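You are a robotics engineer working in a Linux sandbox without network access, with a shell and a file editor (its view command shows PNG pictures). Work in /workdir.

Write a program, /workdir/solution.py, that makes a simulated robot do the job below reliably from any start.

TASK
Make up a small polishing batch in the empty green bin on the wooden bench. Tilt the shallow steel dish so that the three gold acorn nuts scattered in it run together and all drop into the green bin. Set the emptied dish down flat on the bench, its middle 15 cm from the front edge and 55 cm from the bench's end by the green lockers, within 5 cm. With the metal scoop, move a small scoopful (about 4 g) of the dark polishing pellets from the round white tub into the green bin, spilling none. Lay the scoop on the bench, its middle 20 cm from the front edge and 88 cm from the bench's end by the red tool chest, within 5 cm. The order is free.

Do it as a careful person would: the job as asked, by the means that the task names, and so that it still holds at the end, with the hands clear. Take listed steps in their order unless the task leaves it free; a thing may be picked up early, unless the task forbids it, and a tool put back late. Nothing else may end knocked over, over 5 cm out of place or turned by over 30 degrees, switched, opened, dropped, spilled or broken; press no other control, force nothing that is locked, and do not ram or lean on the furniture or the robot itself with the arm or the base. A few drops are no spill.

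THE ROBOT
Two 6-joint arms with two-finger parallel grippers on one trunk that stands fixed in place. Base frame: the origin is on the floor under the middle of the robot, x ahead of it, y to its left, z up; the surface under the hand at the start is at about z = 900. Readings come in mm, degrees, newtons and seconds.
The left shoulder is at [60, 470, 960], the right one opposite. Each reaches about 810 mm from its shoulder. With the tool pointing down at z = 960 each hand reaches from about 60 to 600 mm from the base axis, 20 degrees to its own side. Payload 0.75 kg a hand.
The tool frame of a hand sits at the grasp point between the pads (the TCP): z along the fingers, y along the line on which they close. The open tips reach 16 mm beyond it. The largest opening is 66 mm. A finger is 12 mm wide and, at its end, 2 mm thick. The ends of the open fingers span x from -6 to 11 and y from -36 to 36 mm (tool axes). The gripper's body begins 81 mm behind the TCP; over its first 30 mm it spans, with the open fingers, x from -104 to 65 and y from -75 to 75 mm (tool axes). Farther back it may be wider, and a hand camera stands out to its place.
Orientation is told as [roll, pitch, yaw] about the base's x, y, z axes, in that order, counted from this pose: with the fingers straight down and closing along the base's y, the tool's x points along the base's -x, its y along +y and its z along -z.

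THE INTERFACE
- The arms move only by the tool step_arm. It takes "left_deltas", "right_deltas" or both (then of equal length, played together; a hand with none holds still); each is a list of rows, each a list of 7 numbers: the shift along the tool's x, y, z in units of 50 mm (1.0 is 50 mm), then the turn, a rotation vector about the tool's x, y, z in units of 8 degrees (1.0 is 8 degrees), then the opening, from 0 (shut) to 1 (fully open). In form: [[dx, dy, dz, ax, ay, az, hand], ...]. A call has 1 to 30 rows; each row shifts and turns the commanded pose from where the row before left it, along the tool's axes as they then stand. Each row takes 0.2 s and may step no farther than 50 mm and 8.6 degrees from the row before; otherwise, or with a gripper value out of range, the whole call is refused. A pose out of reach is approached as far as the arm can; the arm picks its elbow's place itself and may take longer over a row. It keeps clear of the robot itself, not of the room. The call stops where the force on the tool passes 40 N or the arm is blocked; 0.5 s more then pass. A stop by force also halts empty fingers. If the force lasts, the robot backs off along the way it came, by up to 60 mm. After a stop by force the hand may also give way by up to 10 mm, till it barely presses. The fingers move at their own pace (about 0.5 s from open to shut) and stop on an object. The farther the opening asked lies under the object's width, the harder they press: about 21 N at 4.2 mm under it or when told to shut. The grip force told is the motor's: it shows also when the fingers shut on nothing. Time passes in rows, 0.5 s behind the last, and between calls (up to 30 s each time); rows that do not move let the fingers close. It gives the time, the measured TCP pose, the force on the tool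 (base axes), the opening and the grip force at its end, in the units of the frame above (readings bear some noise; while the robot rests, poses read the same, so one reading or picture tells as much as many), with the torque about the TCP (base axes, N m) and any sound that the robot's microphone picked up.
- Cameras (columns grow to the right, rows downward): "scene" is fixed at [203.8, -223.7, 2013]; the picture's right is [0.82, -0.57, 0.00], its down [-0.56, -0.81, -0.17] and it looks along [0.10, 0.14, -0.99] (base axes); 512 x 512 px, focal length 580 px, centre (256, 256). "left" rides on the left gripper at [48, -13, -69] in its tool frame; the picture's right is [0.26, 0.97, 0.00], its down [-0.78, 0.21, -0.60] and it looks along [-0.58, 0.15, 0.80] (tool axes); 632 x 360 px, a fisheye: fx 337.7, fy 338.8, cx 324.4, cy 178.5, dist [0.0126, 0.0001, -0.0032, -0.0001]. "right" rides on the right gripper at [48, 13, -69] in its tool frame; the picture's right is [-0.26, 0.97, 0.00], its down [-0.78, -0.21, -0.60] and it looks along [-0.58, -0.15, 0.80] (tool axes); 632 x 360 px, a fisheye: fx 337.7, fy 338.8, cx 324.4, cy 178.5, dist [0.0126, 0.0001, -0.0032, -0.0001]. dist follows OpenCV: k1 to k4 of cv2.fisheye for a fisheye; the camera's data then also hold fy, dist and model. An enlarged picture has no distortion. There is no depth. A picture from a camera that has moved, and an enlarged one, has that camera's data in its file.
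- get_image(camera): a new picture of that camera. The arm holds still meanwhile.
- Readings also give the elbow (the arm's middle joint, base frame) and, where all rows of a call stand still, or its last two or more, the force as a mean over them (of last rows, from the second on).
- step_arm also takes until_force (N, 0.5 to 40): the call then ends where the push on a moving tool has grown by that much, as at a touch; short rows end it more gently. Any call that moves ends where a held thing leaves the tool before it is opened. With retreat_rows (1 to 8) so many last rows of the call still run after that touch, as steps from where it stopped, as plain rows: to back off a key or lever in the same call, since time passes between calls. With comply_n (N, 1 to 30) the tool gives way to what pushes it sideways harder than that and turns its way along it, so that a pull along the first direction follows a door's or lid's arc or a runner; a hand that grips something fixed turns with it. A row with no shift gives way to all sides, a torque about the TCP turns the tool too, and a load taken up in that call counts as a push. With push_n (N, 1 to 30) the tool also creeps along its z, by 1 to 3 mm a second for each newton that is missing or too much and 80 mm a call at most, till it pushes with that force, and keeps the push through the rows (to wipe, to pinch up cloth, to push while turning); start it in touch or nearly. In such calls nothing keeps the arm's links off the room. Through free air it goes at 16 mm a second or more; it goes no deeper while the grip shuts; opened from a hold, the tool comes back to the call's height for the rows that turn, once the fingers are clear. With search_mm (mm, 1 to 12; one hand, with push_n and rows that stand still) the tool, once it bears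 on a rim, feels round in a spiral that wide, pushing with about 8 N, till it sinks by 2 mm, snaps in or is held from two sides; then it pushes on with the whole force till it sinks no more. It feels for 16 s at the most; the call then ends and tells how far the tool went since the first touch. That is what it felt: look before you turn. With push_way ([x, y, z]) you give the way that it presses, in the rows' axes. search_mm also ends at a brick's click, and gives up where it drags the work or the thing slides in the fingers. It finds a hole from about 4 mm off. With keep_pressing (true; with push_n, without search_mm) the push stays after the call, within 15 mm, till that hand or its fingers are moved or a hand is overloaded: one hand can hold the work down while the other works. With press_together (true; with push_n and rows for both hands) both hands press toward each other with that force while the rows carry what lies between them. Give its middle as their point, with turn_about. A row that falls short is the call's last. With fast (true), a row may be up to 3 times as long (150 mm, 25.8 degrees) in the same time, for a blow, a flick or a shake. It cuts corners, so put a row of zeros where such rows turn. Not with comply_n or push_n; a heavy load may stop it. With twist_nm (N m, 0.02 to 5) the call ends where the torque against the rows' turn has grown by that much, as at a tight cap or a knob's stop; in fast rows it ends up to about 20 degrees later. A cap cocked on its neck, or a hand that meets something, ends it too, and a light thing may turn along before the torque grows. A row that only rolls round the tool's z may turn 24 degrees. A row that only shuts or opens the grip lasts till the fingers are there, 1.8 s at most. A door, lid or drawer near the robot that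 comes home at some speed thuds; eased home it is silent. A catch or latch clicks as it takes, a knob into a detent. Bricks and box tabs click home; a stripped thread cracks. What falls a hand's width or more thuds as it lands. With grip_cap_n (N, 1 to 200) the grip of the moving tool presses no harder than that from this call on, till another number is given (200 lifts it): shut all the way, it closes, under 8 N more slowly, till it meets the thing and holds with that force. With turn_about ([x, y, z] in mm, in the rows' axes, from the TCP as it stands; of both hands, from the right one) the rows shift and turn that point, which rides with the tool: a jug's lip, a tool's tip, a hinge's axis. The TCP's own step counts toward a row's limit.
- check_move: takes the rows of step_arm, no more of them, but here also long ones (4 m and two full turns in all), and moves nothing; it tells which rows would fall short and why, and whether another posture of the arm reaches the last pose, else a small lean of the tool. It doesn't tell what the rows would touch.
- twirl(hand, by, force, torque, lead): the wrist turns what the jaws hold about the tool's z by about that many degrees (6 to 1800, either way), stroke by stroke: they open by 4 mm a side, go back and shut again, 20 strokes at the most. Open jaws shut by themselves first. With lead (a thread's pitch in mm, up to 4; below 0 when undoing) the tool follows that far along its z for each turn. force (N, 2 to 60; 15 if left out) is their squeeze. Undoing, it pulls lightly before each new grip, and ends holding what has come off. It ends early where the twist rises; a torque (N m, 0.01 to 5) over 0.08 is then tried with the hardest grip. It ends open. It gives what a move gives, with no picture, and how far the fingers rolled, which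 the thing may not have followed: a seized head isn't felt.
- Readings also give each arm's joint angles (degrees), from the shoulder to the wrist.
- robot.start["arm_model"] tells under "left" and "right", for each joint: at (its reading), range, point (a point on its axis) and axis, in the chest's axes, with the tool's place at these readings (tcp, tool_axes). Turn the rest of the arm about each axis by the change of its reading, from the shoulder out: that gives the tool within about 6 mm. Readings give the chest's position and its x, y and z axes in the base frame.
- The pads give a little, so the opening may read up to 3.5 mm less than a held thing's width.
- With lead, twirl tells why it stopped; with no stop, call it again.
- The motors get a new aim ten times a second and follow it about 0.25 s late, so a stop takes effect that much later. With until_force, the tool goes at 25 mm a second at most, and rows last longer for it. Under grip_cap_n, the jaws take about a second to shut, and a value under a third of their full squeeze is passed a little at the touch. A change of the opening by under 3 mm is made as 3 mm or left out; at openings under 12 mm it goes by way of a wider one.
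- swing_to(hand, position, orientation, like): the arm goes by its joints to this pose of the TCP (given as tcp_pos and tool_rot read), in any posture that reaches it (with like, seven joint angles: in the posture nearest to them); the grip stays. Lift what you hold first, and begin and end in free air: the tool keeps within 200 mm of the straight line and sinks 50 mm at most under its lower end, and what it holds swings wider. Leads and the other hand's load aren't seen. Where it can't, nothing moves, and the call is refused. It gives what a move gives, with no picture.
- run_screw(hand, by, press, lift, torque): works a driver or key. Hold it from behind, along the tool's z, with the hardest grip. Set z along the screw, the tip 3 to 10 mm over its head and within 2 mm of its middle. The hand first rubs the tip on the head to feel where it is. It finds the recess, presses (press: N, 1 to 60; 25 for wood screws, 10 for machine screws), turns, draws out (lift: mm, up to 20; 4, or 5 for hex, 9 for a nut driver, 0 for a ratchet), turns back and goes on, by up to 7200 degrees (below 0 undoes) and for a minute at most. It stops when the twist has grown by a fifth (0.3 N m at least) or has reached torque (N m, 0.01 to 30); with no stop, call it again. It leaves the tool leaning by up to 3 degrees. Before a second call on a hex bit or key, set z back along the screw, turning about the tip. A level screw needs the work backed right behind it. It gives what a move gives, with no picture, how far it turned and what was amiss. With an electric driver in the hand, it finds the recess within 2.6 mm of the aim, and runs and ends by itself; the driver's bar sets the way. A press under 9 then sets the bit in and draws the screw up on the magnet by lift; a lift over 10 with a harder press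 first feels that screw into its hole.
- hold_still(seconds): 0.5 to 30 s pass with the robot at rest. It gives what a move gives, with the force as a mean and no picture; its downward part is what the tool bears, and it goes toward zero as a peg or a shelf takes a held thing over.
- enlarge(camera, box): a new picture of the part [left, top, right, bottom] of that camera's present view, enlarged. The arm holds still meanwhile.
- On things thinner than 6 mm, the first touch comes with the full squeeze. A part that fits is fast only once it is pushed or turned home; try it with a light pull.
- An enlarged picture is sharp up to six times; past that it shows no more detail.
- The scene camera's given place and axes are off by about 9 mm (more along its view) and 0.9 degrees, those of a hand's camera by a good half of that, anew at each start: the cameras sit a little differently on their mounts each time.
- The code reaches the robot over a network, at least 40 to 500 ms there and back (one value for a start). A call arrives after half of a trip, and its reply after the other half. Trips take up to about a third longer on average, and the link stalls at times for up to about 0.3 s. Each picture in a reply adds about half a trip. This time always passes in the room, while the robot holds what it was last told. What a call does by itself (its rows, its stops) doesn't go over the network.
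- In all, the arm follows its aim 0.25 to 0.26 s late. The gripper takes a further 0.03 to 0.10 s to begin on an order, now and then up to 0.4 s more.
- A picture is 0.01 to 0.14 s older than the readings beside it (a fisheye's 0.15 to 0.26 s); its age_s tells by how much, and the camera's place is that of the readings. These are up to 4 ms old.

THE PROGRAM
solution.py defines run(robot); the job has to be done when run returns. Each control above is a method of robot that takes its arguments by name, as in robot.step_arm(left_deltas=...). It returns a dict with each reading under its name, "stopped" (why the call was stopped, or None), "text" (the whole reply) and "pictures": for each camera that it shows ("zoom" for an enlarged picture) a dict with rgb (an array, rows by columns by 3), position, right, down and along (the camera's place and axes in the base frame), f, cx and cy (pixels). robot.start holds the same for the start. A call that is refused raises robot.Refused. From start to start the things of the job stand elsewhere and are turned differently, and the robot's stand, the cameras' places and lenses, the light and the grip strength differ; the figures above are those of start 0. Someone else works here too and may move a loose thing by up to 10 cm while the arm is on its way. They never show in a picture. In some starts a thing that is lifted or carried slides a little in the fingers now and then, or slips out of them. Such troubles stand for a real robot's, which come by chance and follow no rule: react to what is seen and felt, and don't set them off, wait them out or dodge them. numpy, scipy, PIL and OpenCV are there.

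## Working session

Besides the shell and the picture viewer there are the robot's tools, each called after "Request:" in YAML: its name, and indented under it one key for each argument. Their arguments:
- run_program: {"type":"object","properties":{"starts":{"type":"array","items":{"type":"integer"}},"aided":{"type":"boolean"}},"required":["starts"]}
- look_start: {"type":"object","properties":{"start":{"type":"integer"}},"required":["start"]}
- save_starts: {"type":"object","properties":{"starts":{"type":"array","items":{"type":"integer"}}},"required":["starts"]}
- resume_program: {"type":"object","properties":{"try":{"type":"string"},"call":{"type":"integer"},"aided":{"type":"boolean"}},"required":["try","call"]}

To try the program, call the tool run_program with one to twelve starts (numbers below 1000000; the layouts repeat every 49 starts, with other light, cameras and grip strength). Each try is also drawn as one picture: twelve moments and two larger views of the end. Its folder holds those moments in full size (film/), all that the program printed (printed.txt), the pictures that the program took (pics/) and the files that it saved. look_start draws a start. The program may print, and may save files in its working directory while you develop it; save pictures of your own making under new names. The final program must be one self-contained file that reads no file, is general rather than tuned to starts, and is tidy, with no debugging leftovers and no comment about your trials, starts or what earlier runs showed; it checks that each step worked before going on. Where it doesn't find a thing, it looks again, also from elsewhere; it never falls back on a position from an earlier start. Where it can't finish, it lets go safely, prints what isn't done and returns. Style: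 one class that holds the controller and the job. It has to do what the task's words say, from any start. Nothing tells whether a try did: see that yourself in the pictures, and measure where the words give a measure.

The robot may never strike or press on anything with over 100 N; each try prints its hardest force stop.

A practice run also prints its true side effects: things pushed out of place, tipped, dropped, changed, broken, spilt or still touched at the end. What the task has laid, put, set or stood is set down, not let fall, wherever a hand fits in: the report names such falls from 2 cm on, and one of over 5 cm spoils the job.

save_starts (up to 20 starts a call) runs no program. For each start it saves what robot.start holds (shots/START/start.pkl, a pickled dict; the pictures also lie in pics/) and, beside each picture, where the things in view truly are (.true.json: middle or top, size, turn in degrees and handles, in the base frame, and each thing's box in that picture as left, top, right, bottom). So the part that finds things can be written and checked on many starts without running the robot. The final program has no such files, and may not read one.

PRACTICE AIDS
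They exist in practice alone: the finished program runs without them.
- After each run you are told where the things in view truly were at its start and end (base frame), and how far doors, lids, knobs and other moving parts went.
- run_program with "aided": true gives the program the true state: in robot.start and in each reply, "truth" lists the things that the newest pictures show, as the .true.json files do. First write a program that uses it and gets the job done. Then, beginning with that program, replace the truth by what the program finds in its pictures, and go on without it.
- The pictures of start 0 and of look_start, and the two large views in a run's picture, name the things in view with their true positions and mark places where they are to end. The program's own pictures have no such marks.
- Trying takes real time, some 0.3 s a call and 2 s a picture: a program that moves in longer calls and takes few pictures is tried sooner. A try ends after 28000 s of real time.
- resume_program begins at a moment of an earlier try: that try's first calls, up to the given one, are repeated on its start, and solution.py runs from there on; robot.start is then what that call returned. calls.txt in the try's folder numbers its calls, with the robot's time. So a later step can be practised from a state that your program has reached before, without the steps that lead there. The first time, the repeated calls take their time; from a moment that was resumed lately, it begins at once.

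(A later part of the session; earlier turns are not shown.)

```bash
cd /workdir; cat src/c_core.py
```

```text
class Job:
    """The controller of both arms and the job that they do."""

    def __init__(self, robot):
        self.robot = robot
        self.now = robot.start
        self.jaws = {hand: 1.0 for hand in SHOULDER}
        self.lead = {hand: np.zeros(6) for hand in SHOULDER}
        self.zero = {hand: np.zeros(6) for hand in SHOULDER}
        self.mount = {camera: np.zeros(6) for camera in ("scene", *SHOULDER)}
        self.wood, self.wide, self.things, self.held = {}, {}, {}, {}
        self.matches, self.pattern = [], None
        self.front, self.ends = -np.inf, {}

    # ---- moving

    def read_pose(self, hand):
        roll, pitch, yaw = self.now[hand + "_tool_rot"]
        return np.array(self.now[hand + "_tcp_pos"], float), rz(yaw) @ ry(pitch) @ rx(roll) @ DOWN

    def joints(self, hand):
        return joints_for(hand, self.read_pose(hand)) + self.zero[hand]

    def pose(self, hand):
        return tool_pose(hand, self.joints(hand))

    def rows(self, hand, path):
        """Rows that take the joints through a path, each joint aimed ahead by what its friction holds back."""
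        q = self.joints(hand)
        aims = [tool_pose(hand, q - self.zero[hand] + self.lead[hand])]
        for goal in path:
            self.lead[hand] = np.clip(self.lead[hand] + 4 * (goal - q), FRICTION_LOW, FRICTION_HIGH)
            aims.append(tool_pose(hand, goal - self.zero[hand] + self.lead[hand]))
            q = goal
        aims = aims[:1] + between(aims, 48, 8.4)
        steps = [chain(inverse(a), b) for a, b in zip(aims, aims[1:])]
        return [[*(shift / 50).tolist(), *(spin_of(turn) / 8).tolist(), self.jaws[hand]] for shift, turn in steps]

    def play(self, paths, **options):
        """Follow a joint path with each hand named; tells whether they were followed to the end."""
        rows = {hand: self.rows(hand, path) for hand, path in paths.items()}
        count = max(map(len, rows.values()))
        for hand in rows:
            rows[hand] += [[0.0] * 6 + [self.jaws[hand]]] * (count - len(rows[hand]))
        for first in range(0, count, 30):
            self.now = self.robot.step_arm(**{hand + "_deltas": rows[hand][first:first + 30] for hand in rows},
                                           **options)
            if self.now["stopped"]:
                self.lead.update({hand: np.zeros(6) for hand in rows})
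                return False
        return True

    def move(self, hand, *poses, step=30.0, swing=6.0, **options):
        """Take the tool along straight lines through the poses."""
        path = between([self.pose(hand), *poses], step, swing)
        return self.play({hand: [joints_for(hand, pose) for pose in path]}, **options)

    def settle(self, hand, pose, within=1.5):
        for _ in range(3):
            shift, turn = chain(inverse(self.pose(hand)), pose)
            if np.linalg.norm(shift) < within and np.linalg.norm(spin_of(turn)) < 0.6 * within:
                break
            self.move(hand, pose)

    def swing(self, goals):
        """Take each hand named straight to a set of joint values."""
        paths = {}
        for hand, goal in goals.items():
            q = self.joints(hand)
            paths[hand] = np.linspace(q, goal, 2 + int(np.abs(goal - q).max() / 6))[1:]
        return self.play(paths)

    def overhead(self, hand, pose):
        """The pose raised over the clutter, as far as the arm reaches."""
        raised = [shifted(pose, max(height - pose[0][2], 0) * UP) for height in (1110, 1070, 1030)]
        return next((high for high in raised if ease(hand, [pose, high]) > 3), pose)

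    def travel(self, hand, pose):
        """Take the empty hand up, across and down to a pose."""
        self.move(hand, self.overhead(hand, self.pose(hand)))
        self.swing({hand: joints_for(hand, self.overhead(hand, pose))})
        self.move(hand, pose)

    def park(self, hand):
        if np.abs(self.joints(hand) - PARKED * MIRROR[hand]).max() > 10:
            self.move(hand, self.overhead(hand, self.pose(hand)))
            self.swing({hand: PARKED * MIRROR[hand]})

    def grip(self, hand, opening):
        """Set the jaws and give the width that they come to."""
        self.jaws[hand] = opening
        self.now = self.robot.step_arm(**{hand + "_deltas": [[0.0] * 6 + [opening]] * 2})
        return self.now[hand + "_width"]

    # ---- seeing

    def camera_pose(self, view, zero, mount):
        if view.camera == "scene":
            return nudged(view.given, mount)
        return chain(tool_pose(view.camera, view.joints + zero), nudged(view.given, mount))

    def correct(self, view):
        view.pose = self.camera_pose(view, self.zero.get(view.camera), self.mount[view.camera])
        return view

    def view_of(self, camera, picture):
        axes = np.transpose([picture["right"], picture["down"], picture["along"]])
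        view = SimpleNamespace(camera=camera, tone=tones(picture["rgb"]),
                               given=(np.array(picture["position"], float), Rotation.from_matrix(axes).as_matrix()),
                               focal=np.array([picture["f"], picture.get("fy", picture["f"])]),
                               centre=np.array([picture["cx"], picture["cy"]]),
                               dist=picture["dist"] if picture.get("model") == "fisheye" else None)
        if camera != "scene":
            view.joints = joints_for(camera, self.read_pose(camera))
            view.given = chain(inverse(self.read_pose(camera)), view.given)
        if camera not in self.wood:
            self.wood[camera] = wood_tone(view.tone)
        view.tone = view.tone - self.wood[camera]
        return self.correct(view)

    def look(self, camera):
        self.wide[camera] = self.view_of(camera, self.robot.get_image(camera=camera)["pictures"][camera])
        return self.wide[camera]

    def look_at(self, camera, point, radius):
        """An enlarged picture of what lies within a radius of a point."""
        wide = self.wide[camera]
        if camera != "scene":
            wide.joints = joints_for(camera, self.read_pose(camera))
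        self.correct(wide)
        size = np.array(wide.tone.shape[1::-1])
        half = np.minimum(size / size.min() * radius * wide.focal[0] / np.linalg.norm(point - wide.pose[0]), size / 2)
        middle = np.clip(project(wide, point), half, size - half)
        reply = self.robot.enlarge(camera=camera, box=[int(v) for v in (*(middle - half), *(middle + half))])
        return self.view_of(camera, reply["pictures"]["zoom"])

    def map_grain(self):
        self.look("scene")
        tiles = [self.look_at("scene", np.array([480, y, BENCH]), 250) for y in (-480, -160, 160, 480)]
        patterns, seen = np.sum([grain(tile, tile.pose) for tile in tiles], 0)
        self.pattern = (patterns / np.maximum(seen, 1), np.minimum(seen, 1)), tiles[0].pose, self.wide["scene"]

    def add_matches(self, view):
        reference, mapped_from, _ = self.pattern
        directions, points = register(view, reference)
        if len(points):
            self.matches.append((view, directions, (points - mapped_from[0]) @ mapped_from[1], mapped_from))

    def calibrate(self):
        """Find the joints' zero errors and the cameras' true places that make all matches of grain agree."""
        def misses(x):
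            zero, mount = dict(left=x[:6], right=x[6:12]), dict(left=x[12:18], right=x[18:24])
            scene = nudged(self.wide["scene"].given, x[24:])
            gaps = [(landing(self.camera_pose(view, zero[view.camera], mount[view.camera]), directions)
                     - landing(scene, from_above))[:, :2] for view, directions, from_above, _ in self.matches]
            return np.append(np.concatenate(gaps) / 3, x / leeway)

        for hand in SHOULDER:
            if sum(view.camera == hand for view, *_ in self.matches) < 4:
                return False
        leeway = np.array([1.5, 1, 1, 3, 2.5, 2.5] * 2 + [5, 5, 7, 0.6, 0.6, 0.6] * 2 + [8, 8, 14, 0.8, 0.8, 0.8])
        fit = least_squares(misses, np.zeros(30), x_scale=leeway, loss="soft_l1", ftol=1e-4)
        self.zero = dict(left=fit.x[:6], right=fit.x[6:12])
        self.mount = dict(left=fit.x[12:18], right=fit.x[18:24], scene=fit.x[24:])
        self.misfit = 3 * np.median(np.abs(fit.fun[:-30]))
        return self.misfit < 2.5

    def measure_front(self):
        view = self.look("scene")
        front = edge_along(sample(view, is_wood(view), MAP[:150]),
                           sample(view, np.ones(view.tone.shape[:2]), MAP[:150]), MAP[:, 0, 0], 10)
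        if front is None:
            raise RuntimeError("the bench's front edge was not found")
        self.front = front

    def measure_end(self, hand):
        """Where the wood ends on a hand's side, if its camera shows that."""
        view, y = self.look(hand), np.sign(SHOULDER[hand][1]) * np.arange(1600, 500, -CELL)
        ground = ground_at(self.front + np.arange(15, 120, CELL), y).transpose(1, 0, 2)
        lit, warm = sample(view, view.tone[..., 2] > -0.9, ground) > 0.99, sample(view, view.tone[..., 0], ground)
        wood = lit & (np.abs(warm) < 0.2)
        return edge_along(np.abs(warm - np.median(warm[wood])) < 0.14, lit, y, 20) if wood.sum() > 500 else None

    def survey(self):
        """Calibrate, and measure where the bench begins and ends."""
        self.swing({hand: PARKED * MIRROR[hand] for hand in SHOULDER})
        self.map_grain()
        for shift in ([0, 0, 0, 0, 0, 0], [12, 4, -4, 0, 0, 25], [-12, 8, -8, 0, 0, -25]):
            for posture in CALIBRATION_POSTURES:
                self.swing({hand: (posture + shift) * MIRROR[hand] for hand in SHOULDER})
                for hand in SHOULDER:
                    self.add_matches(self.look(hand))
            if self.calibrate():
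                break
        else:
            raise RuntimeError("the cameras could not be calibrated")
        self.swing({hand: PARKED * MIRROR[hand] for hand in SHOULDER})
        self.measure_front()
        for shift in ([0, 0, 0, 0, 0, 0], [0, 0, 0, 0, -8, 30], [-10, 0, 0, 0, -8, -30]):
            missing = [hand for hand in SHOULDER if self.ends.get(hand) is None]
            if missing:
                self.swing({hand: (END_POSTURE[hand] + shift) * MIRROR[hand] for hand in missing})
                self.ends.update({hand: self.measure_end(hand) for hand in missing})
        self.swing({hand: PARKED * MIRROR[hand] for hand in SHOULDER})
        if None in self.ends.values():
            raise RuntimeError("the bench's ends were not found")

    def evidence(self, view, name):
        """For each pixel +1 where it looks like the thing, -1 where it is bare bench, and else 0."""
        warm, green, light = view.tone.transpose(2, 0, 1)
        other = np.clip((-warm - 0.24) / 0.12, -1, 1)
        if name == "bin":
            return np.where((green > 0.15) | (other < 0), np.clip((green - 0.25) / 0.15, -1, 1), 0).astype(np.float32)
        image = np.where((green > 0.3) | ((light < -0.95) & (other > 0)), 0, other)
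        image[(warm > 0.15) & (green > 0.08)] = name == "dish"
        if name == "tub":
            image[(blur(green, 2) > 0.03) & (green < 0.3) & (other > 0) & (light < -0.3)] = 3
        rows, columns = np.mgrid[:len(image), :image.shape[1]]
        image[landing(view.pose, rays(view, np.dstack([columns, rows])))[..., 0] < self.front + 2] = 0
        for thing, pose in self.things.items():
            if thing != name and thing != "bin" and name != "tub":
                image[(silhouette(view, thing, pose) > 0) & (image > 0)] = 0
        return image.astype(np.float32)

    def fit_on_bench(self, name, sights, guess):
        """Fit a thing's place and heading, and how far the scoop lies rolled on its round bottom."""
        def pose_of(x):
            dx, dy, turn, roll = np.pad(x, (0, 4 - len(x)))
            rotation = rz(bearing(guess[1][:, 0]) + turn) @ rx(roll)
            return np.append(place(guess, SCOOP_AXIS)[:2] + [dx, dy], BENCH + SCOOP_AXIS[2]) - rotation @ SCOOP_AXIS, rotation

        sights = [(view, np.minimum(image, 1)) for view, image in sights]
        count = {"tub": 2, "scoop": 4}.get(name, 3)
        return fit_outline(name, sights, pose_of, [6, 6, 5, 15][:count], np.array([200, 200, 200, 30])[:count])

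    def find(self, name, hands=()):
        """Look for a thing with the scene camera and the hands' cameras: where it was, then all over the bench."""
        known = self.things.pop(name, None)
        from_hands = [(view, self.evidence(view, name)) for view in map(self.look, hands)]
        for anew in (False, True)[known is None:]:
            if anew:
                view = self.look("scene")
                sights = [(view, self.evidence(view, name))] + from_hands
                known, confirmed, denied = max((self.fit_on_bench(name, sights, guess)
                                                for guess in candidates(name, sights)),
                                               key=lambda fit: fit[1] - 3 * fit[2])
            view = self.look_at("scene", known[0], 160)
            pose, confirmed, denied = self.fit_on_bench(name, [(view, self.evidence(view, name))] + from_hands, known)
            self.quality = confirmed, denied
            if confirmed > 0.35 and denied < 0.12:
                self.things[name] = pose
                return pose
        return None

    def search(self, name, hand):
        """Find a thing with the given hand out of the way, if need be from several places."""
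        self.park(hand)
        pose = self.find(name)
        for posture in CALIBRATION_POSTURES:
            if pose is None:
                self.swing({hand: posture * MIRROR[hand]})
                pose = self.find(name, [hand])
        if pose is None:
            raise RuntimeError(f"the {name} was not found")
        self.park(hand)
        return pose

    def map_clutter(self):
        """Note how far each pixel of the scene camera lies from anything on the bench that is not of the job."""
        view = self.look("scene")
        rows, columns = np.mgrid[:len(view.tone), :view.tone.shape[1]]
        taken = ~is_wood(view) & (landing(view.pose, rays(view, np.dstack([columns, rows])))[..., 0] > self.front + 8)
        for name, pose in self.things.items():
            taken &= cv2.dilate(silhouette(view, name, pose), np.ones((7, 7))) == 0
        taken = cv2.morphologyEx(taken.astype(np.uint8), cv2.MORPH_OPEN, np.ones((4, 4)))
        self.clutter = view, cv2.distanceTransform(1 - taken, cv2.DIST_L2, 3) * (view.pose[0][2] - BENCH) / view.focal[0]

    def clearance(self, points, *ignored):
        view, room = self.clutter
        pixels = np.clip(project(view, points), 0, len(room) - 1).astype(int)
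        gaps = [np.maximum(room[pixels[:, 1], pixels[:, 0]], points[:, 2] - CLUTTER_TOP)]
        for name in set(self.things) - set(ignored):
            x, y, z = np.abs(place(inverse(self.things[name]), points)).T
            length, width, height = SHAPES[name][0].max(0)
            across = np.hypot(x, y) - length if name == "tub" else np.maximum(x - length, y - width)
            gaps.append(np.maximum(across, z - height))
        return np.min(gaps)
```

```bash
cd /workdir; cat src/c_pick.py src/harness.py src/x5.py
```

```text
    # ---- taking up and setting down

    def holds(self, hand):
        return self.now[hand + "_width"] > 1.0 and self.now[hand + "_grip_force"] > 5

    def merit(self, hand, name, grasp, way, *ignored):
        """The smallest margin of the joints, the gripper and the held thing along the thing's way."""
        tool = [chain(pose, grasp) for pose in way]
        body = np.vstack(SHAPES[name])[::5]
        gaps = [self.clearance(np.vstack([place(pose, GRIPPER) for pose in tool]), name) - 8,
                self.clearance(np.vstack([place(pose, body) for pose in way]), name, *ignored)]
        return min(ease(hand, tool), 2 * min(gaps))

    def take(self, hand, name, grasp, opening):
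        """Grip a thing that still stands where it was seen; the grasp is the tool's pose in the thing's frame."""
        seen = self.things[name]
        self.jaws[hand] = opening
        self.travel(hand, chain(seen, shifted(grasp, 60 * UP)))
        now = self.find(name, [hand])
        if now is None or np.abs(place(now, SHAPES[name][0]) - place(seen, SHAPES[name][0]))[:, :2].max() > 9:
            return False
        self.move(hand, chain(now, shifted(grasp, 28 * UP)))
        self.settle(hand, chain(now, shifted(grasp, 28 * UP)), 2.5)
        if self.move(hand, chain(now, grasp), step=8):
            self.settle(hand, chain(now, grasp))
            self.grip(hand, 0.0)
        self.held[name] = inverse(grasp)
        if self.holds(hand) and self.carry(hand, name, shifted(now, 15 * UP), step=8):
            del self.things[name]
            return self.refit(hand, name)
        self.release(hand, opening)
        return False

    def refit(self, hand, name):
        """Measure how the held thing sits between the fingers, in whose plane it may slide and turn."""
        tool, held = self.pose(hand), self.held[name]
        views = self.look(hand), self.look_at("scene", chain(tool, held)[0], 160)
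        pose, *self.quality = fit_outline(name, [(view, self.evidence(view, name)) for view in views],
                                          lambda x: chain(tool, chain((x[:3], spin(x[3:])), held)),
                                          [3, 1, 3, 1, 6, 1], np.array([8, 1, 8, 1, 12, 1]))
        self.held[name] = chain(inverse(tool), pose)
        return True

    def release(self, hand, opening):
        self.grip(hand, opening)
        pose = self.pose(hand)
        self.move(hand, shifted(pose, -6 * pose[1][:, 2]), shifted(pose, 60 * UP - 10 * pose[1][:, 2]), step=15)

    def tool_for(self, name, poses):
        return [chain(pose, inverse(self.held[name])) for pose in poses]

    def carry(self, hand, name, *poses, **options):
        """Take the held thing through poses; tells whether it got there in the hand."""
        way = between([chain(self.pose(hand), self.held[name]), *poses], options.get("step", 30) * 0.8,
                      options.get("swing", 6))
        return self.move(hand, *self.tool_for(name, way), **options) and self.holds(hand)

    def set_down(self, hand, name, pose, opening):
        """Lower the held thing from just above a pose till the bench bears it, and let go."""
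        if self.carry(hand, name, shifted(pose, 14 * UP), step=15):
            self.carry(hand, name, shifted(pose, -1 * UP), step=5, until_force=10)
        self.release(hand, opening)
        self.things[name] = pose

    # ---- the scoop

    def dig_way(self, heading, stroke):
        middle = self.things["tub"][0]
        return [scoop_at(middle + rz(heading) @ [along, 0, height], heading, pitch) for along, height, pitch in stroke]

    def plan_dig(self, grasp):
        stroke = [(-20, 100, 60), (-30, 6, 75), (30, 6, 75), (40, 10, 40), (30, 90, 40), (0, 60, 100)]
        return max((self.merit("right", "scoop", grasp, self.dig_way(heading, stroke), "tub"), heading)
                   for heading in range(-180, 180, 10))

    def take_scoop(self):
        for _ in range(6):
            scoop = self.search("scoop", "right")
            grasps = [scoop_grasp(side, 0, 90 * side) for side in (1, -1)]
            scores = [min(self.merit("right", "scoop", grasp, [shifted(scoop, 60 * UP), scoop]) + 10,
                          self.plan_dig(grasp)[0]) for grasp in grasps]
            self.plan = np.round(scores)
            if self.take("right", "scoop", grasps[np.argmax(scores)], SCOOP_OPENING):
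                return
        raise RuntimeError("the scoop could not be taken up")

import pickle, time, traceback
np.set_printoptions(precision=1, suppress=True, linewidth=220)
NAMES={'tub':'tub of tumbling media','bin':'finished bin','dish':'parts dish','scoop':'flour scoop'}
class Tap:
    def __init__(s,r): s.r=r; s.start=r.start; s.Refused=r.Refused; s.calls=[]; s.tr={}; s.note(r.start)
    def note(s,rep):
        t=rep.get('truth') or []
        if isinstance(t,dict): t=t['things']
        d={}
        for x in t: d.setdefault(x['name'],[]).append(x)
        s.tr.update(d); return {k:v for k,v in d.items() if k in NAMES.values() or 'nut' in k}
    def __getattr__(s,n):
        def f(**kw):
            rep=getattr(s.r,n)(**kw); t=s.note(rep)
            s.calls.append((n,kw if n!='step_arm' else {},{**{k:v for k,v in rep.items() if k not in('truth','text')},'tr':t}))
            if rep.get('stopped'): print('STOP',len(s.calls),rep['stopped'][:90])
            return rep
        return f
def T(j,name): return j.robot.tr[NAMES[name]][0]
def run(robot):
    j=Job(Tap(robot)); j.marks=[]
    try: experiment(j)
    except Exception: traceback.print_exc(limit=-3,file=__import__('sys').stdout)
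    pickle.dump(dict(start={k:v for k,v in robot.start.items()},calls=j.robot.calls,marks=j.marks,state={k:getattr(j,k,None) for k in('zero','mount','wood','things','held','front','ends')}),open('log.pkl','wb'))
def rep(j,tag):
    t=T(j,'scoop'); e=chain(j.pose('right'),j.held['scoop']); g=np.array(T(j,'tub')['centre'])-40*UP-j.things['tub'][0]
    print(tag,(np.array(t['handles'][0])-g-e[0])@e[1],(np.array(t['centre'])-g-e[0])@e[1],end='; ')
def prepare(j):
    j.survey()
    for name in('tub','bin','dish','scoop'): j.find(name)
    j.map_clutter(); j.take_scoop(); h='right'; print('w',j.now['right_width'],j.plan,'held',inverse(j.held['scoop'])[0],spin_of(j.held['scoop'][1].T@DOWN),np.round(j.quality,2)*100)
    s=chain(j.pose(h),j.held['scoop']); rep(j,'lift')
    j.carry(h,'scoop',shifted(s,120*UP)); m,hd=j.plan_dig(inverse(j.held['scoop'])); print('dig',round(m),hd,'calls',len(j.robot.calls))
    j.swing({h:joints_for(h,j.tool_for('scoop',j.dig_way(hd,[(0,120,45)]))[0])}); rep(j,'over')
    return hd
def snap(j,name):
    h='right'; e=chain(j.pose(h),j.held['scoop']); n=place(e,[100,0,10]); j.marks.append((name,len(j.robot.calls)+1)); j.look_at(h,n,45); j.look_at('scene',n,90)
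def dig(j,hd,stroke,step=8,swing=3):
    h='right'; t0=np.array(T(j,'tub')['centre']); way=lambda *s:j.dig_way(hd,s)
    a,z,p=stroke[0][0]
    j.carry(h,'scoop',*way((a,45,p))); j.settle(h,j.tool_for('scoop',way((a,45,p)))[0],2)
    for part in stroke:
        j.carry(h,'scoop',*way(*part),step=step,swing=swing); e=chain(j.pose(h),j.held['scoop']); n=place(e,NOSE)-j.things['tub'][0]
        print((rz(-hd)@n).round().astype(int),round(-np.degrees(np.arcsin(e[1][2,0]))),'tub',round((rz(-hd)@(np.array(T(j,'tub')['centre'])-t0))[0]),end=' ')
    j.things['tub']=shifted(j.things['tub'],np.array(T(j,'tub')['centre'])-t0); rep(j,''); print()
def experiment(j):
    hd=prepare(j); h='right'; way=lambda *s:j.dig_way(hd,s)
    dig(j,hd,[[(-30,5,78)],[(30,5,78)],[(36,6,55),(38,14,40),(20,75,40)]]); snap(j,'40')
    for p in(55,70,80,90,100,110):
        j.carry(h,'scoop',*way((10,70,p)),swing=3); j.carry(h,'scoop',*way((15,80,40)),swing=4); snap(j,str(p))
    dig(j,hd,[[(-20,9,78)],[(10,9,78)],[(15,10,55),(18,18,45),(20,75,40)]]); snap(j,'short')
```

```bash
cd /workdir; ls runs; ls runs/021_start39 runs/021_start39/pics | head -80; cat runs/021_start39/printed.txt; cat dev/replay.py dev/dv.py dev/viz.py dev/lay.py
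```

```text
002_start1
005_start0
006_start0
007_start0
008_start0
009_start0
010_start0
011_start0
012_start0
013_start0
013_start14
013_start28
013_start46
014_start0
014_start14
014_start28
014_start46
015_start1
015_start11
015_start27
015_start39
016_start1
016_start14
016_start27
016_start32
016_start39
016_start47
017_start1
017_start32
017_start39
017_start47
018_start1
018_start14
018_start32
019_start14
019_start32
020_start14
020_start32
021_start32
021_start39
runs/021_start39:
calls.txt
film
film.png
log.pkl
pics
printed.txt
solution.py

runs/021_start39/pics:
000_left.json
000_left.png
000_right.json
000_right.png
000_scene.json
000_scene.png
002_scene.json
002_scene.png
003_zoom.json
003_zoom.png
004_zoom.json
004_zoom.png
005_zoom.json
005_zoom.png
006_zoom.json
006_zoom.png
008_left.json
008_left.png
009_right.json
009_right.png
012_left.json
012_left.png
013_right.json
013_right.png
016_left.json
016_left.png
017_right.json
017_right.png
019_left.json
019_left.png
020_right.json
020_right.png
023_left.json
023_left.png
024_right.json
024_right.png
027_left.json
027_left.png
028_right.json
028_right.png
030_scene.json
030_scene.png
032_left.json
032_left.png
033_right.json
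033_right.png
036_scene.json
036_scene.png
037_zoom.json
037_zoom.png
038_scene.json
038_scene.png
039_zoom.json
039_zoom.png
040_scene.json
040_scene.png
041_zoom.json
041_zoom.png
042_scene.json
042_scene.png
043_zoom.json
043_zoom.png
044_scene.json
044_scene.png
045_zoom.json
045_zoom.png
050_right.json
050_right.png
051_zoom.json
051_zoom.png
w 1.8 [ 6. 15.] held [-22.7 -21.3  25. ] [  5.8   4.7 -90.5] [63.  0.]
lift [-67.9  -1.5  19.2] [-2.9  0.7 16.3]; dig 18 -150 calls 55
over [-64.   -2.4  17.8] [ 1.9 -1.  15.1]; [-31  -1  11] 79 tub 0 [28  2  7] 78 tub 9 [24 -3 68] 38 tub 9  [-64.6  -1.5  17.4] [ 1.2  1.  14.6]; 
[-21  -1  16] 79 tub 0 [9 1 9] 78 tub 0 [20  0 76] 40 tub 0  [-63.9  -0.5  18.1] [ 1.1  1.3 14.9]; 
from lib import *
import pickle
np.set_printoptions(precision=1, suppress=True, linewidth=220)
from viz import tile
class Replay:
    class Refused(Exception): pass
    def __init__(s,run):
        s.D=pickle.load(open(f'/workdir/runs/{run}/log.pkl','rb')); s.start=s.D['start']; s.calls=s.D['calls']; s.i=0
    def __getattr__(s,n):
        def f(**kw):
            c=s.calls[s.i]; s.i+=1; assert c[0]==n,(c[0],n,s.i); return c[2]
        return f
def views(run):
    """all pictures of a run as views under its final calibration"""
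    r=Replay(run); j=Job(r); j.__dict__.update({k:v for k,v in r.D['state'].items() if v is not None}); out=[]
    for i,(n,kw,rep) in enumerate(r.calls):
        if 'left_tcp_pos' in rep: j.now=rep
        if n in('get_image','enlarge'):
            p=list(rep['pictures'].values())[0]; v=j.view_of(kw['camera'],p); v.rgb=p['rgb']; v.i=i+1; v.now=j.now; v.tr=rep['tr']; v.zoom=n=='enlarge'; v.tool={h:j.pose(h) for h in SHOULDER}; out.append(v)
    return j,out,r.D
def drawn(v,items,scale=1,parts=FACES):
    im=cv2.resize(v.rgb,None,fx=scale,fy=scale,interpolation=cv2.INTER_CUBIC)
    for name,pose in items:
        for u in contour(v,parts[name],pose,2.)[0]: cv2.circle(im,tuple(np.round((u+.5)*scale*8-4).astype(int)),7,(255,0,255),-1,cv2.LINE_AA,3)
    return im
from replay import *
import sys
ims=[]
for run in sys.argv[1:]:
    j,V,D=views(run); by={v.i:v for v in V}
    for name,i in D['marks']:
        im=by[i].rgb; im=(im[:,-330:] if j.held['scoop'][1][1,0]>0 else im[:,:330]).copy(); cv2.putText(im,run[9:]+' '+name,(5,20),0,.6,(255,255,0),2); ims.append(im)
    print(by[i].rgb.shape,by[i].focal,by[i].centre,j.held['scoop'][1].round(), [c[1] for c in D['calls'][i-1:i]])
tile(ims,8,'m.png',.7)
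import numpy as np, cv2, pickle
from scipy.spatial.transform import Rotation as Rot
np.set_printoptions(precision=1, suppress=True, linewidth=200)
def proj(c,P):
    d=np.asarray(P,float)-c['position']; x=d@c['right']; y=d@c['down']; z=d@c['along']
    if c.get('model')=='fisheye':
        r=np.hypot(x,y)+1e-9; t=np.arctan2(r,z); k=c['dist']; td=t*(1+k[0]*t**2+k[1]*t**4+k[2]*t**6+k[3]*t**8)
        return np.stack([c['cx']+c['f']*td*x/r,c['cy']+c['fy']*td*y/r],-1)
    z=np.maximum(z,1e-3)
    return np.stack([c['cx']+c['f']*x/z,c['cy']+c['f']*y/z],-1)
def rect(c,sx,sy,yaw,z,n=20):
    t=np.linspace(-.5,.5,n); o=np.ones(n)*.5
    p=np.concatenate([np.c_[t,-o],np.c_[o,t],np.c_[-t,o],np.c_[-o,-t]])*[sx,sy]; a=np.radians(yaw)
    p=p@np.array([[np.cos(a),np.sin(a)],[-np.sin(a),np.cos(a)]])+np.array(c[:2]); return np.c_[p,np.full(len(p),z)]
def circ(c,r,z):
    t=np.linspace(0,2*np.pi,80); return np.c_[c[0]+r*np.cos(t),c[1]+r*np.sin(t),np.full(80,z)]
def draw(im,c,P,col):
    cv2.polylines(im,[np.round(np.clip(proj(c,P),-5000,5000)*8).astype(np.int32)],True,col,1,cv2.LINE_AA,3)
def overlay(c,things):
    im=c['rgb'].copy()
    for t in things:
        if t['name'] in('parts dish','finished bin'): draw(im,c,rect(t['centre'],*t['size'][:2],t['yaw'],t['foot_top_z'][1]),(255,0,255))
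        if t['name']=='flour scoop': draw(im,c,rect(t['centre'],*t['size'][:2],t['yaw'],930),(255,0,255))
        if t['name'].startswith('tub'): draw(im,c,circ(t['centre'],84,980),(255,0,255))
    return im
def tile(ims,cols,out,scale=1):
    if scale!=1: ims=[cv2.resize(i,None,fx=scale,fy=scale,interpolation=cv2.INTER_AREA) for i in ims]
    h=max(i.shape[0] for i in ims); w=max(i.shape[1] for i in ims)
    M=np.zeros((h*((len(ims)+cols-1)//cols),w*cols,3),np.uint8)
    for k,i in enumerate(ims):
        if i.ndim==2: i=np.dstack([i]*3)
        M[h*(k//cols):h*(k//cols)+i.shape[0],w*(k%cols):w*(k%cols)+i.shape[1]]=i
    cv2.imwrite(out,M[...,::-1])
import json,numpy as np
def layouts(n=49):
    out=[]
    for s in range(n):
        t=json.load(open(f'/workdir/shots/{s}/pics/000_scene.true.json'))['things']; d={}
        for x in t: d.setdefault(x['name'],x)
        out.append(dict(dish=d['parts dish'],bin=d['finished bin'],tub=d['tub of tumbling media'],scoop=d['flour scoop'],things=t))
    return out
```

```bash
cd /workdir; cat dev/e8.py; cat dev/base.py | head -80; python3 - <<'E'
import json
print(json.dumps(json.load(open('shots/3/pics/000_scene.true.json')))[:3500])
E
```

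```text
def run(robot):
    s=Mot(robot); h='left'
    dish=np.array(s.T('parts dish')['centre'],float); dish[2]=900; b=np.array(s.T('finished bin')['centre'],float)
    Rt=ry(-40)@DOWN; Gp=np.array([0,74,26.]); gam=-30; o=rz(gam)@[0,-1,0]; lip=np.array([-60,-75,25.]); ax=np.cross([0,0,1],o)
    def rep(tag):
        d=s.T('parts dish'); p,R=s.pose(h); D=R@Rt.T; c=p+D@([0,0,12]-Gp)
        print(tag,'err',s.err[0],'dish-exp',d['centre']-c,'tilt',d.get('tilt'),round(np.degrees(np.arccos(D[2,2]))),'nuts',[(D.T@(np.array(n['centre'])-d['centre'])).round().astype(int).tolist() for n in s.tr['tarnished acorn nut']],'w',s.now[h+'_width'])
    s.jaw[h]=.5
    s.move(h,[(dish+Gp+[-20,0,70],Rt)],tag='hover'); print('hover',s.err)
    s.pic('left','hover'); s.zoom_at(dish+[0,-40,0],220,'hover')
    dish=np.array(s.T('parts dish')['centre'],float); dish[2]=900
    s.move(h,[(dish+Gp+[0,0,25],Rt),(dish+Gp,Rt)],step=15,tag='down'); print('down',s.err); s.settle(h,dish+Gp,Rt); print('settled',s.err)
    s.grip(h,0); rep('grip'); s.pic('left','grip')
    s.move(h,[(dish+Gp+[0,0,30],Rt)],step=10,tag='lift'); rep('lift'); s.pic('left','lift')
    s.move(h,[(dish+Gp+[0,0,80],Rt)],step=20,tag='lift')
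    def at(th):
        d=-130-20*min(1,th/110); D=rz(d+90-gam)@turn(ax,th)
        return np.array([*b[:2],np.interp(th,[0,60,90],[1005,990,975])])-20*rz(d)[:,0]+D@(Gp-lip),D@Rt
    s.move(h,[at(0)],step=20,swing=4,tag='over'); rep('over')
    last=0
    for th in(30,60,80,90,100,110,120,130):
        s.move(h,[at(t) for t in np.linspace(last,th,4)[1:]],swing=3,tag='tilt'); last=th; rep('tilt %d'%th)
        if th in(60,100): s.zoom_at(b,150,'tilt'); s.pic('left','tilt')
        if all(n['centre'][2]<950 for n in s.tr['tarnished acorn nut']): break
    s.pic('left','out')
    s.move(h,[at(t) for t in np.linspace(last,0,7)[1:]],tag='back'); rep('back')
    print('nuts',[n['centre']-b for n in s.tr['tarnished acorn nut']])
    g=dish+[10,100,0]
    s.move(h,[(g+Gp+[0,0,80],Rt),(g+Gp+[0,0,25],Rt)],tag='carry'); rep('carry')
    s.move(h,[(g+Gp+[0,0,-2],Rt)],step=8,tag='set'); rep('set')
    s.grip(h,.45); rep('open'); s.move(h,[(g+Gp+[0,0,50],Rt),(g+Gp+[-60,50,150],Rt)]); s.save()
import numpy as np, cv2, pickle
from scipy.spatial.transform import Rotation as Rot
np.set_printoptions(precision=1, suppress=True, linewidth=200)
R0=np.diag([-1.,1.,-1.])
def rpy(r,p,y): return Rot.from_euler('xyz',[r,p,y],degrees=True).as_matrix()@R0
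def to_rpy(R): return Rot.from_matrix(R@R0).as_euler('xyz',degrees=True)
def rot(axis,deg):
    a=np.array(axis,float); return Rot.from_rotvec(a/np.linalg.norm(a)*np.radians(deg)).as_matrix()
def rotvec(R): return np.degrees(Rot.from_matrix(R).as_rotvec())
class Base:
    def __init__(s,robot):
        s.r=robot; s.last=robot.start; s.log=[]; s.n=0
        s.cmd={h:s.pose(h) for h in('left','right')}
        s.open={h:min(1,s.last[h+'_width']/66) if s.last[h+'_grip_force']<3 else 0. for h in('left','right')}
    def pose(s,h): return np.array(s.last[h+'_tcp_pos'],float), rpy(*s.last[h+'_tool_rot'])
    def truth(s,name,rep=None):
        rep=rep or s.last
        t=rep.get('truth') or []
        if isinstance(t,dict): t=t['things']
        return [x for x in t if x['name']==name]
    def rows(s,h,way,step=30,turn=6):
        p,R=s.cmd[h]; out=[]
        for q,Q in way:
            q=np.array(q,float); rv=rotvec(R.T@Q)
            n=int(max(1,np.ceil(np.linalg.norm(q-p)/step),np.ceil(np.linalg.norm(rv)/turn)))
            d=(q-p)/n; dR=Rot.from_rotvec(np.radians(rv/n)).as_matrix()
            for i in range(n):
                out.append([*(R.T@d/50),*(rv/n/8),s.open[h]]); R=R@dR; p=p+d
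        return [[float(v) for v in r] for r in out],(p,R)
    def go(s,h,way,step=30,turn=6,say=True,**kw):
        rows,end=s.rows(h,way,step,turn)
        for i in range(0,len(rows),30):
            s.last=s.r.step_arm(**{h+'_deltas':rows[i:i+30]},**kw)
            if s.last['stopped']: break
        s.cmd[h]=end
        if say: s.say(h)
        p,R=s.pose(h)
        if s.last['stopped'] or np.linalg.norm(p-end[0])>20 or np.linalg.norm(rotvec(R.T@end[1]))>5:
            print('REBASE',s.last['stopped'],p-end[0],rotvec(R.T@end[1]),[l for l in s.last['text'].split('\n') if not l.startswith(('left_','right_','chest','clock'))]); s.cmd[h]=s.pose(h)
        return s.last
    def say(s,h,tag=''):
        p,R=s.pose(h); q,Q=s.cmd[h]; L=s.last
        print(tag,h,'t',L['clock'],'at',p,np.array(L[h+'_tool_rot']),'err',p-q,rotvec(R@Q.T),'F',np.array(L[h+'_contact_force']),'T',L[h+'_torque'],'w',L[h+'_width'],L[h+'_grip_force'],'q',L[h+'_joint angles'],L['stopped'] or '',list(L.get('pictures',{})))
    def grip(s,h,o,**kw):
        s.open[h]=o
        s.last=s.r.step_arm(**{h+'_deltas':[[0,0,0,0,0,0,o]]*3},**kw); s.say(h,'grip'); return s.last
    def pic(s,cam,tag=''):
        rep=s.r.get_image(camera=cam); p=rep['pictures'][cam]; s.keep(tag,cam,p,rep); return p
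    def zoom(s,cam,box,tag=''):
        rep=s.r.enlarge(camera=cam,box=[int(v) for v in box]); p=rep['pictures']['zoom']; s.keep(tag,'zoom_'+cam,p,rep); return p
    def keep(s,tag,cam,p,rep):
        s.log.append(dict(tag=tag,cam=cam,pic=p,rep={k:v for k,v in rep.items() if k!='pictures'},last={k:v for k,v in s.last.items() if k!='pictures'}))
    def save(s): pickle.dump(s.log,open('log.pkl','wb'))
    def zoom_at(s,P,half,tag=''):
        c=s.r.start['pictures'].get('scene') if 'scene' in s.r.start.get('pictures',{}) else None
        if c is None:
            if not hasattr(s,'_sc'): s._sc=s.pic('scene')
            c=s._sc
        d=np.array(P,float)-c['position']; z=d@c['along']; u=c['cx']+c['f']*(d@c['right'])/z; v=c['cy']+c['f']*(d@c['down'])/z; k=half*c['f']/z
        u=np.clip(u,k,511-k); v=np.clip(v,k,511-k)
        return s.zoom('scene',[u-k,v-k,u+k,v+k],tag)
def T(s,name):
    t=s.truth(name)
    if t: return t[0]
    for l in reversed(s.log):
        t=s.truth(name,l['rep'])
        if t: return t[0]
    return s.truth(name,s.r.start)[0]
def brief(t): return {k:t[k] for k in('centre','yaw','tilt','handles') if k in t}
def ik(h,p,R,ref=None):
    """elbow-up joint angles (yaw, shoulder, elbow, roll, pitch, twist), slack of reach"""
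    sg=1 if h=='right' else -1
    w=np.array(p,float)-200*R[:,2]-[60,-470*sg,960]
    yaw=np.arctan2(w[1],w[0]); r=np.hypot(w[0],w[1]); d=np.linalg.norm(w); a,b=305.9,300.
    slack=a+b-d; d=min(d,a+b-1e-3)
    up=np.arctan2(r,w[2])-np.arccos((a*a+d*d-b*b)/(2*a*d)); fo=np.arctan2(r,w[2])+np.arccos((b*b+d*d-a*a)/(2*b*d))
    F=rot([0,0,1],np.degrees(yaw))@rot([0,1,0],np.degrees(fo))
    M=F.T@R
    q5=np.arccos(np.clip(M[2,2],-1,1)); q4=np.arctan2(M[1,2],M[0,2]); q6=np.arctan2(M[2,1],-M[2,0])
    q1=np.degrees(up)-11.3
{"time_s": 0.0, "things": [{"name": "parts dish", "centre": [370.0, 200.0, 912.0], "size": [120.0, 150.0, 25.0], "yaw": 0.0, "tilt": 0, "foot_top_z": [900.0, 925.0], "box": [345, 153, 443, 249]}, {"name": "finished bin", "centre": [322.0, 41.0, 930.0], "size": [110.0, 160.0, 60.0], "yaw": 95.0, "tilt": 0, "foot_top_z": [900.0, 960.0], "box": [269, 187, 372, 287]}, {"name": "tarnished acorn nut", "centre": [340.0, 220.0, 919.0], "size": [34.0, 29.0, 31.0], "yaw": 0.0, "tilt": 0, "foot_top_z": [904.0, 935.0], "box": [381, 174, 399, 192]}, {"name": "tarnished acorn nut", "centre": [370.0, 175.0, 919.0], "size": [34.0, 29.0, 31.0], "yaw": 0.0, "tilt": 0, "foot_top_z": [904.0, 935.0], "box": [375, 201, 394, 219]}, {"name": "tarnished acorn nut", "centre": [400.0, 220.0, 919.0], "size": [34.0, 29.0, 31.0], "yaw": 0.0, "tilt": 0, "foot_top_z": [904.0, 935.0], "box": [402, 196, 421, 214]}, {"name": "main bench top", "top": [630.0, -200.0, 900.0], "size": [2040.0, 740.0], "yaw": -90.0}, {"name": "flour scoop", "centre": [372.0, -387.0, 921.0], "size": [219.0, 75.0, 41.0], "yaw": -49.0, "tilt": 0, "foot_top_z": [900.0, 941.0], "handles": [[416.0, -436.0, 925.0]], "box": [151, 357, 197, 480]}, {"name": "tub of tumbling media", "centre": [329.0, -144.0, 940.0], "size":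 [170.0, 166.0, 80.0], "yaw": -167.0, "tilt": 0, "foot_top_z": [900.0, 980.0], "box": [224, 260, 298, 354]}, {"name": "new spark plug", "centre": [590.0, 460.0, 944.0], "size": [23.0, 20.0, 72.0], "yaw": 0.0, "tilt": 0, "foot_top_z": [908.0, 980.0]}, {"name": "used spark plug", "centre": [590.0, 420.0, 944.0], "size": [23.0, 20.0, 72.0], "yaw": 0.0, "tilt": 0, "foot_top_z": [908.0, 980.0]}, {"name": "sooty spark plug", "centre": [590.0, 380.0, 944.0], "size": [23.0, 20.0, 72.0], "yaw": 0.0, "tilt": 0, "foot_top_z": [908.0, 980.0]}, {"name": "idle screw", "centre": [549.0, -350.0, 970.0], "handles": [[547.0, -350.0, 970.0]], "moves": "turns", "axis": [1.0, 0.0, 0.0], "pivot": [560.0, -350.0, 970.0], "now": 0.0, "shut_open": [0.0, 180.0], "box": [246, 473, 264, 493]}, {"name": "spark plug rack", "centre": [590.0, 400.0, 912.0], "size": [170.0, 50.0, 24.0], "yaw": -90.0, "tilt": 0, "foot_top_z": [900.0, 924.0], "box": [506, 226, 512, 239]}, {"name": "carburettor top", "centre": [600.0, -350.0, 1025.0], "size": [48.0, 48.0, 20.0], "yaw": -90.0, "tilt": 0, "foot_top_z": [1015.0, 1035.0], "box": [261, 496, 289, 512]}, {"name": "hex bolt", "centre": [530.0, 700.0, 924.0], "size": [22.0, 19.0, 48.0], "yaw": 17.0, "tilt": 0, "foot_top_z": [900.0, 948.0]}, {"name": "fitted spark plug", "centre": [600.0, -65.0, 1001.0], "size": [23.0, 20.0, 54.0], "yaw": -90.0, "tilt": 0, "foot_top_z": [974.0, 1028.0], "box": [383, 381, 400, 394]}]}
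```

```bash
cd /workdir/dev; python3 dv.py 021_start32 021_start39; cat ../runs/021_start32/printed.txt; tail -20 ../runs/021_start39/calls.txt
```

```text
(632, 632, 3) [382. 382.] [ 65.5 459.5] [[ 0.  1.  0.]
 [ 1. -0.  0.]
 [ 0.  0. -1.]] [{'camera': 'right', 'box': [272, 0, 632, 204]}]
(632, 632, 3) [372.9 372.9] [ 79.1 450.7] [[ 0.  1.  0.]
 [ 1. -0.  0.]
 [ 0.  0. -1.]] [{'camera': 'right', 'box': [260, 0, 632, 211]}]
w 1.9 [-3. 36.] held [-22.8 -19.6  30.2] [  4.5   3.2 -91. ] [80.  0.]
lift [-64.3   0.6  23.1] [ 1.2  1.2 19.9]; dig 41 -170 calls 53
over [-65.9   2.4  23.5] [-1.1  1.9 20.7]; [-31   0  11] 78 tub 0 [28  2  5] 78 tub 0 [23 -2 71] 39 tub 0  [-66.    2.3  24.1] [-0.4  2.8 20.6]; 
[-22   0  16] 79 tub 0 [11  1  8] 78 tub 0 [21 -1 76] 40 tub 0  [-66.1   2.3  22.9] [-1.   2.4 20.9]; 
77 95.7 s enlarge
78 99.7 s step_arm
79 102.9 s step_arm
80 103.0 s enlarge
81 103.0 s enlarge
82 107.6 s step_arm
83 111.4 s step_arm
84 111.5 s enlarge
85 111.5 s enlarge
86 117.0 s step_arm
87 121.1 s step_arm
88 121.2 s enlarge
89 121.3 s enlarge
90 123.2 s step_arm
91 124.0 s step_arm
92 125.8 s step_arm
93 127.3 s step_arm
94 131.9 s step_arm
95 131.9 s enlarge
96 132.0 s enlarge
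```

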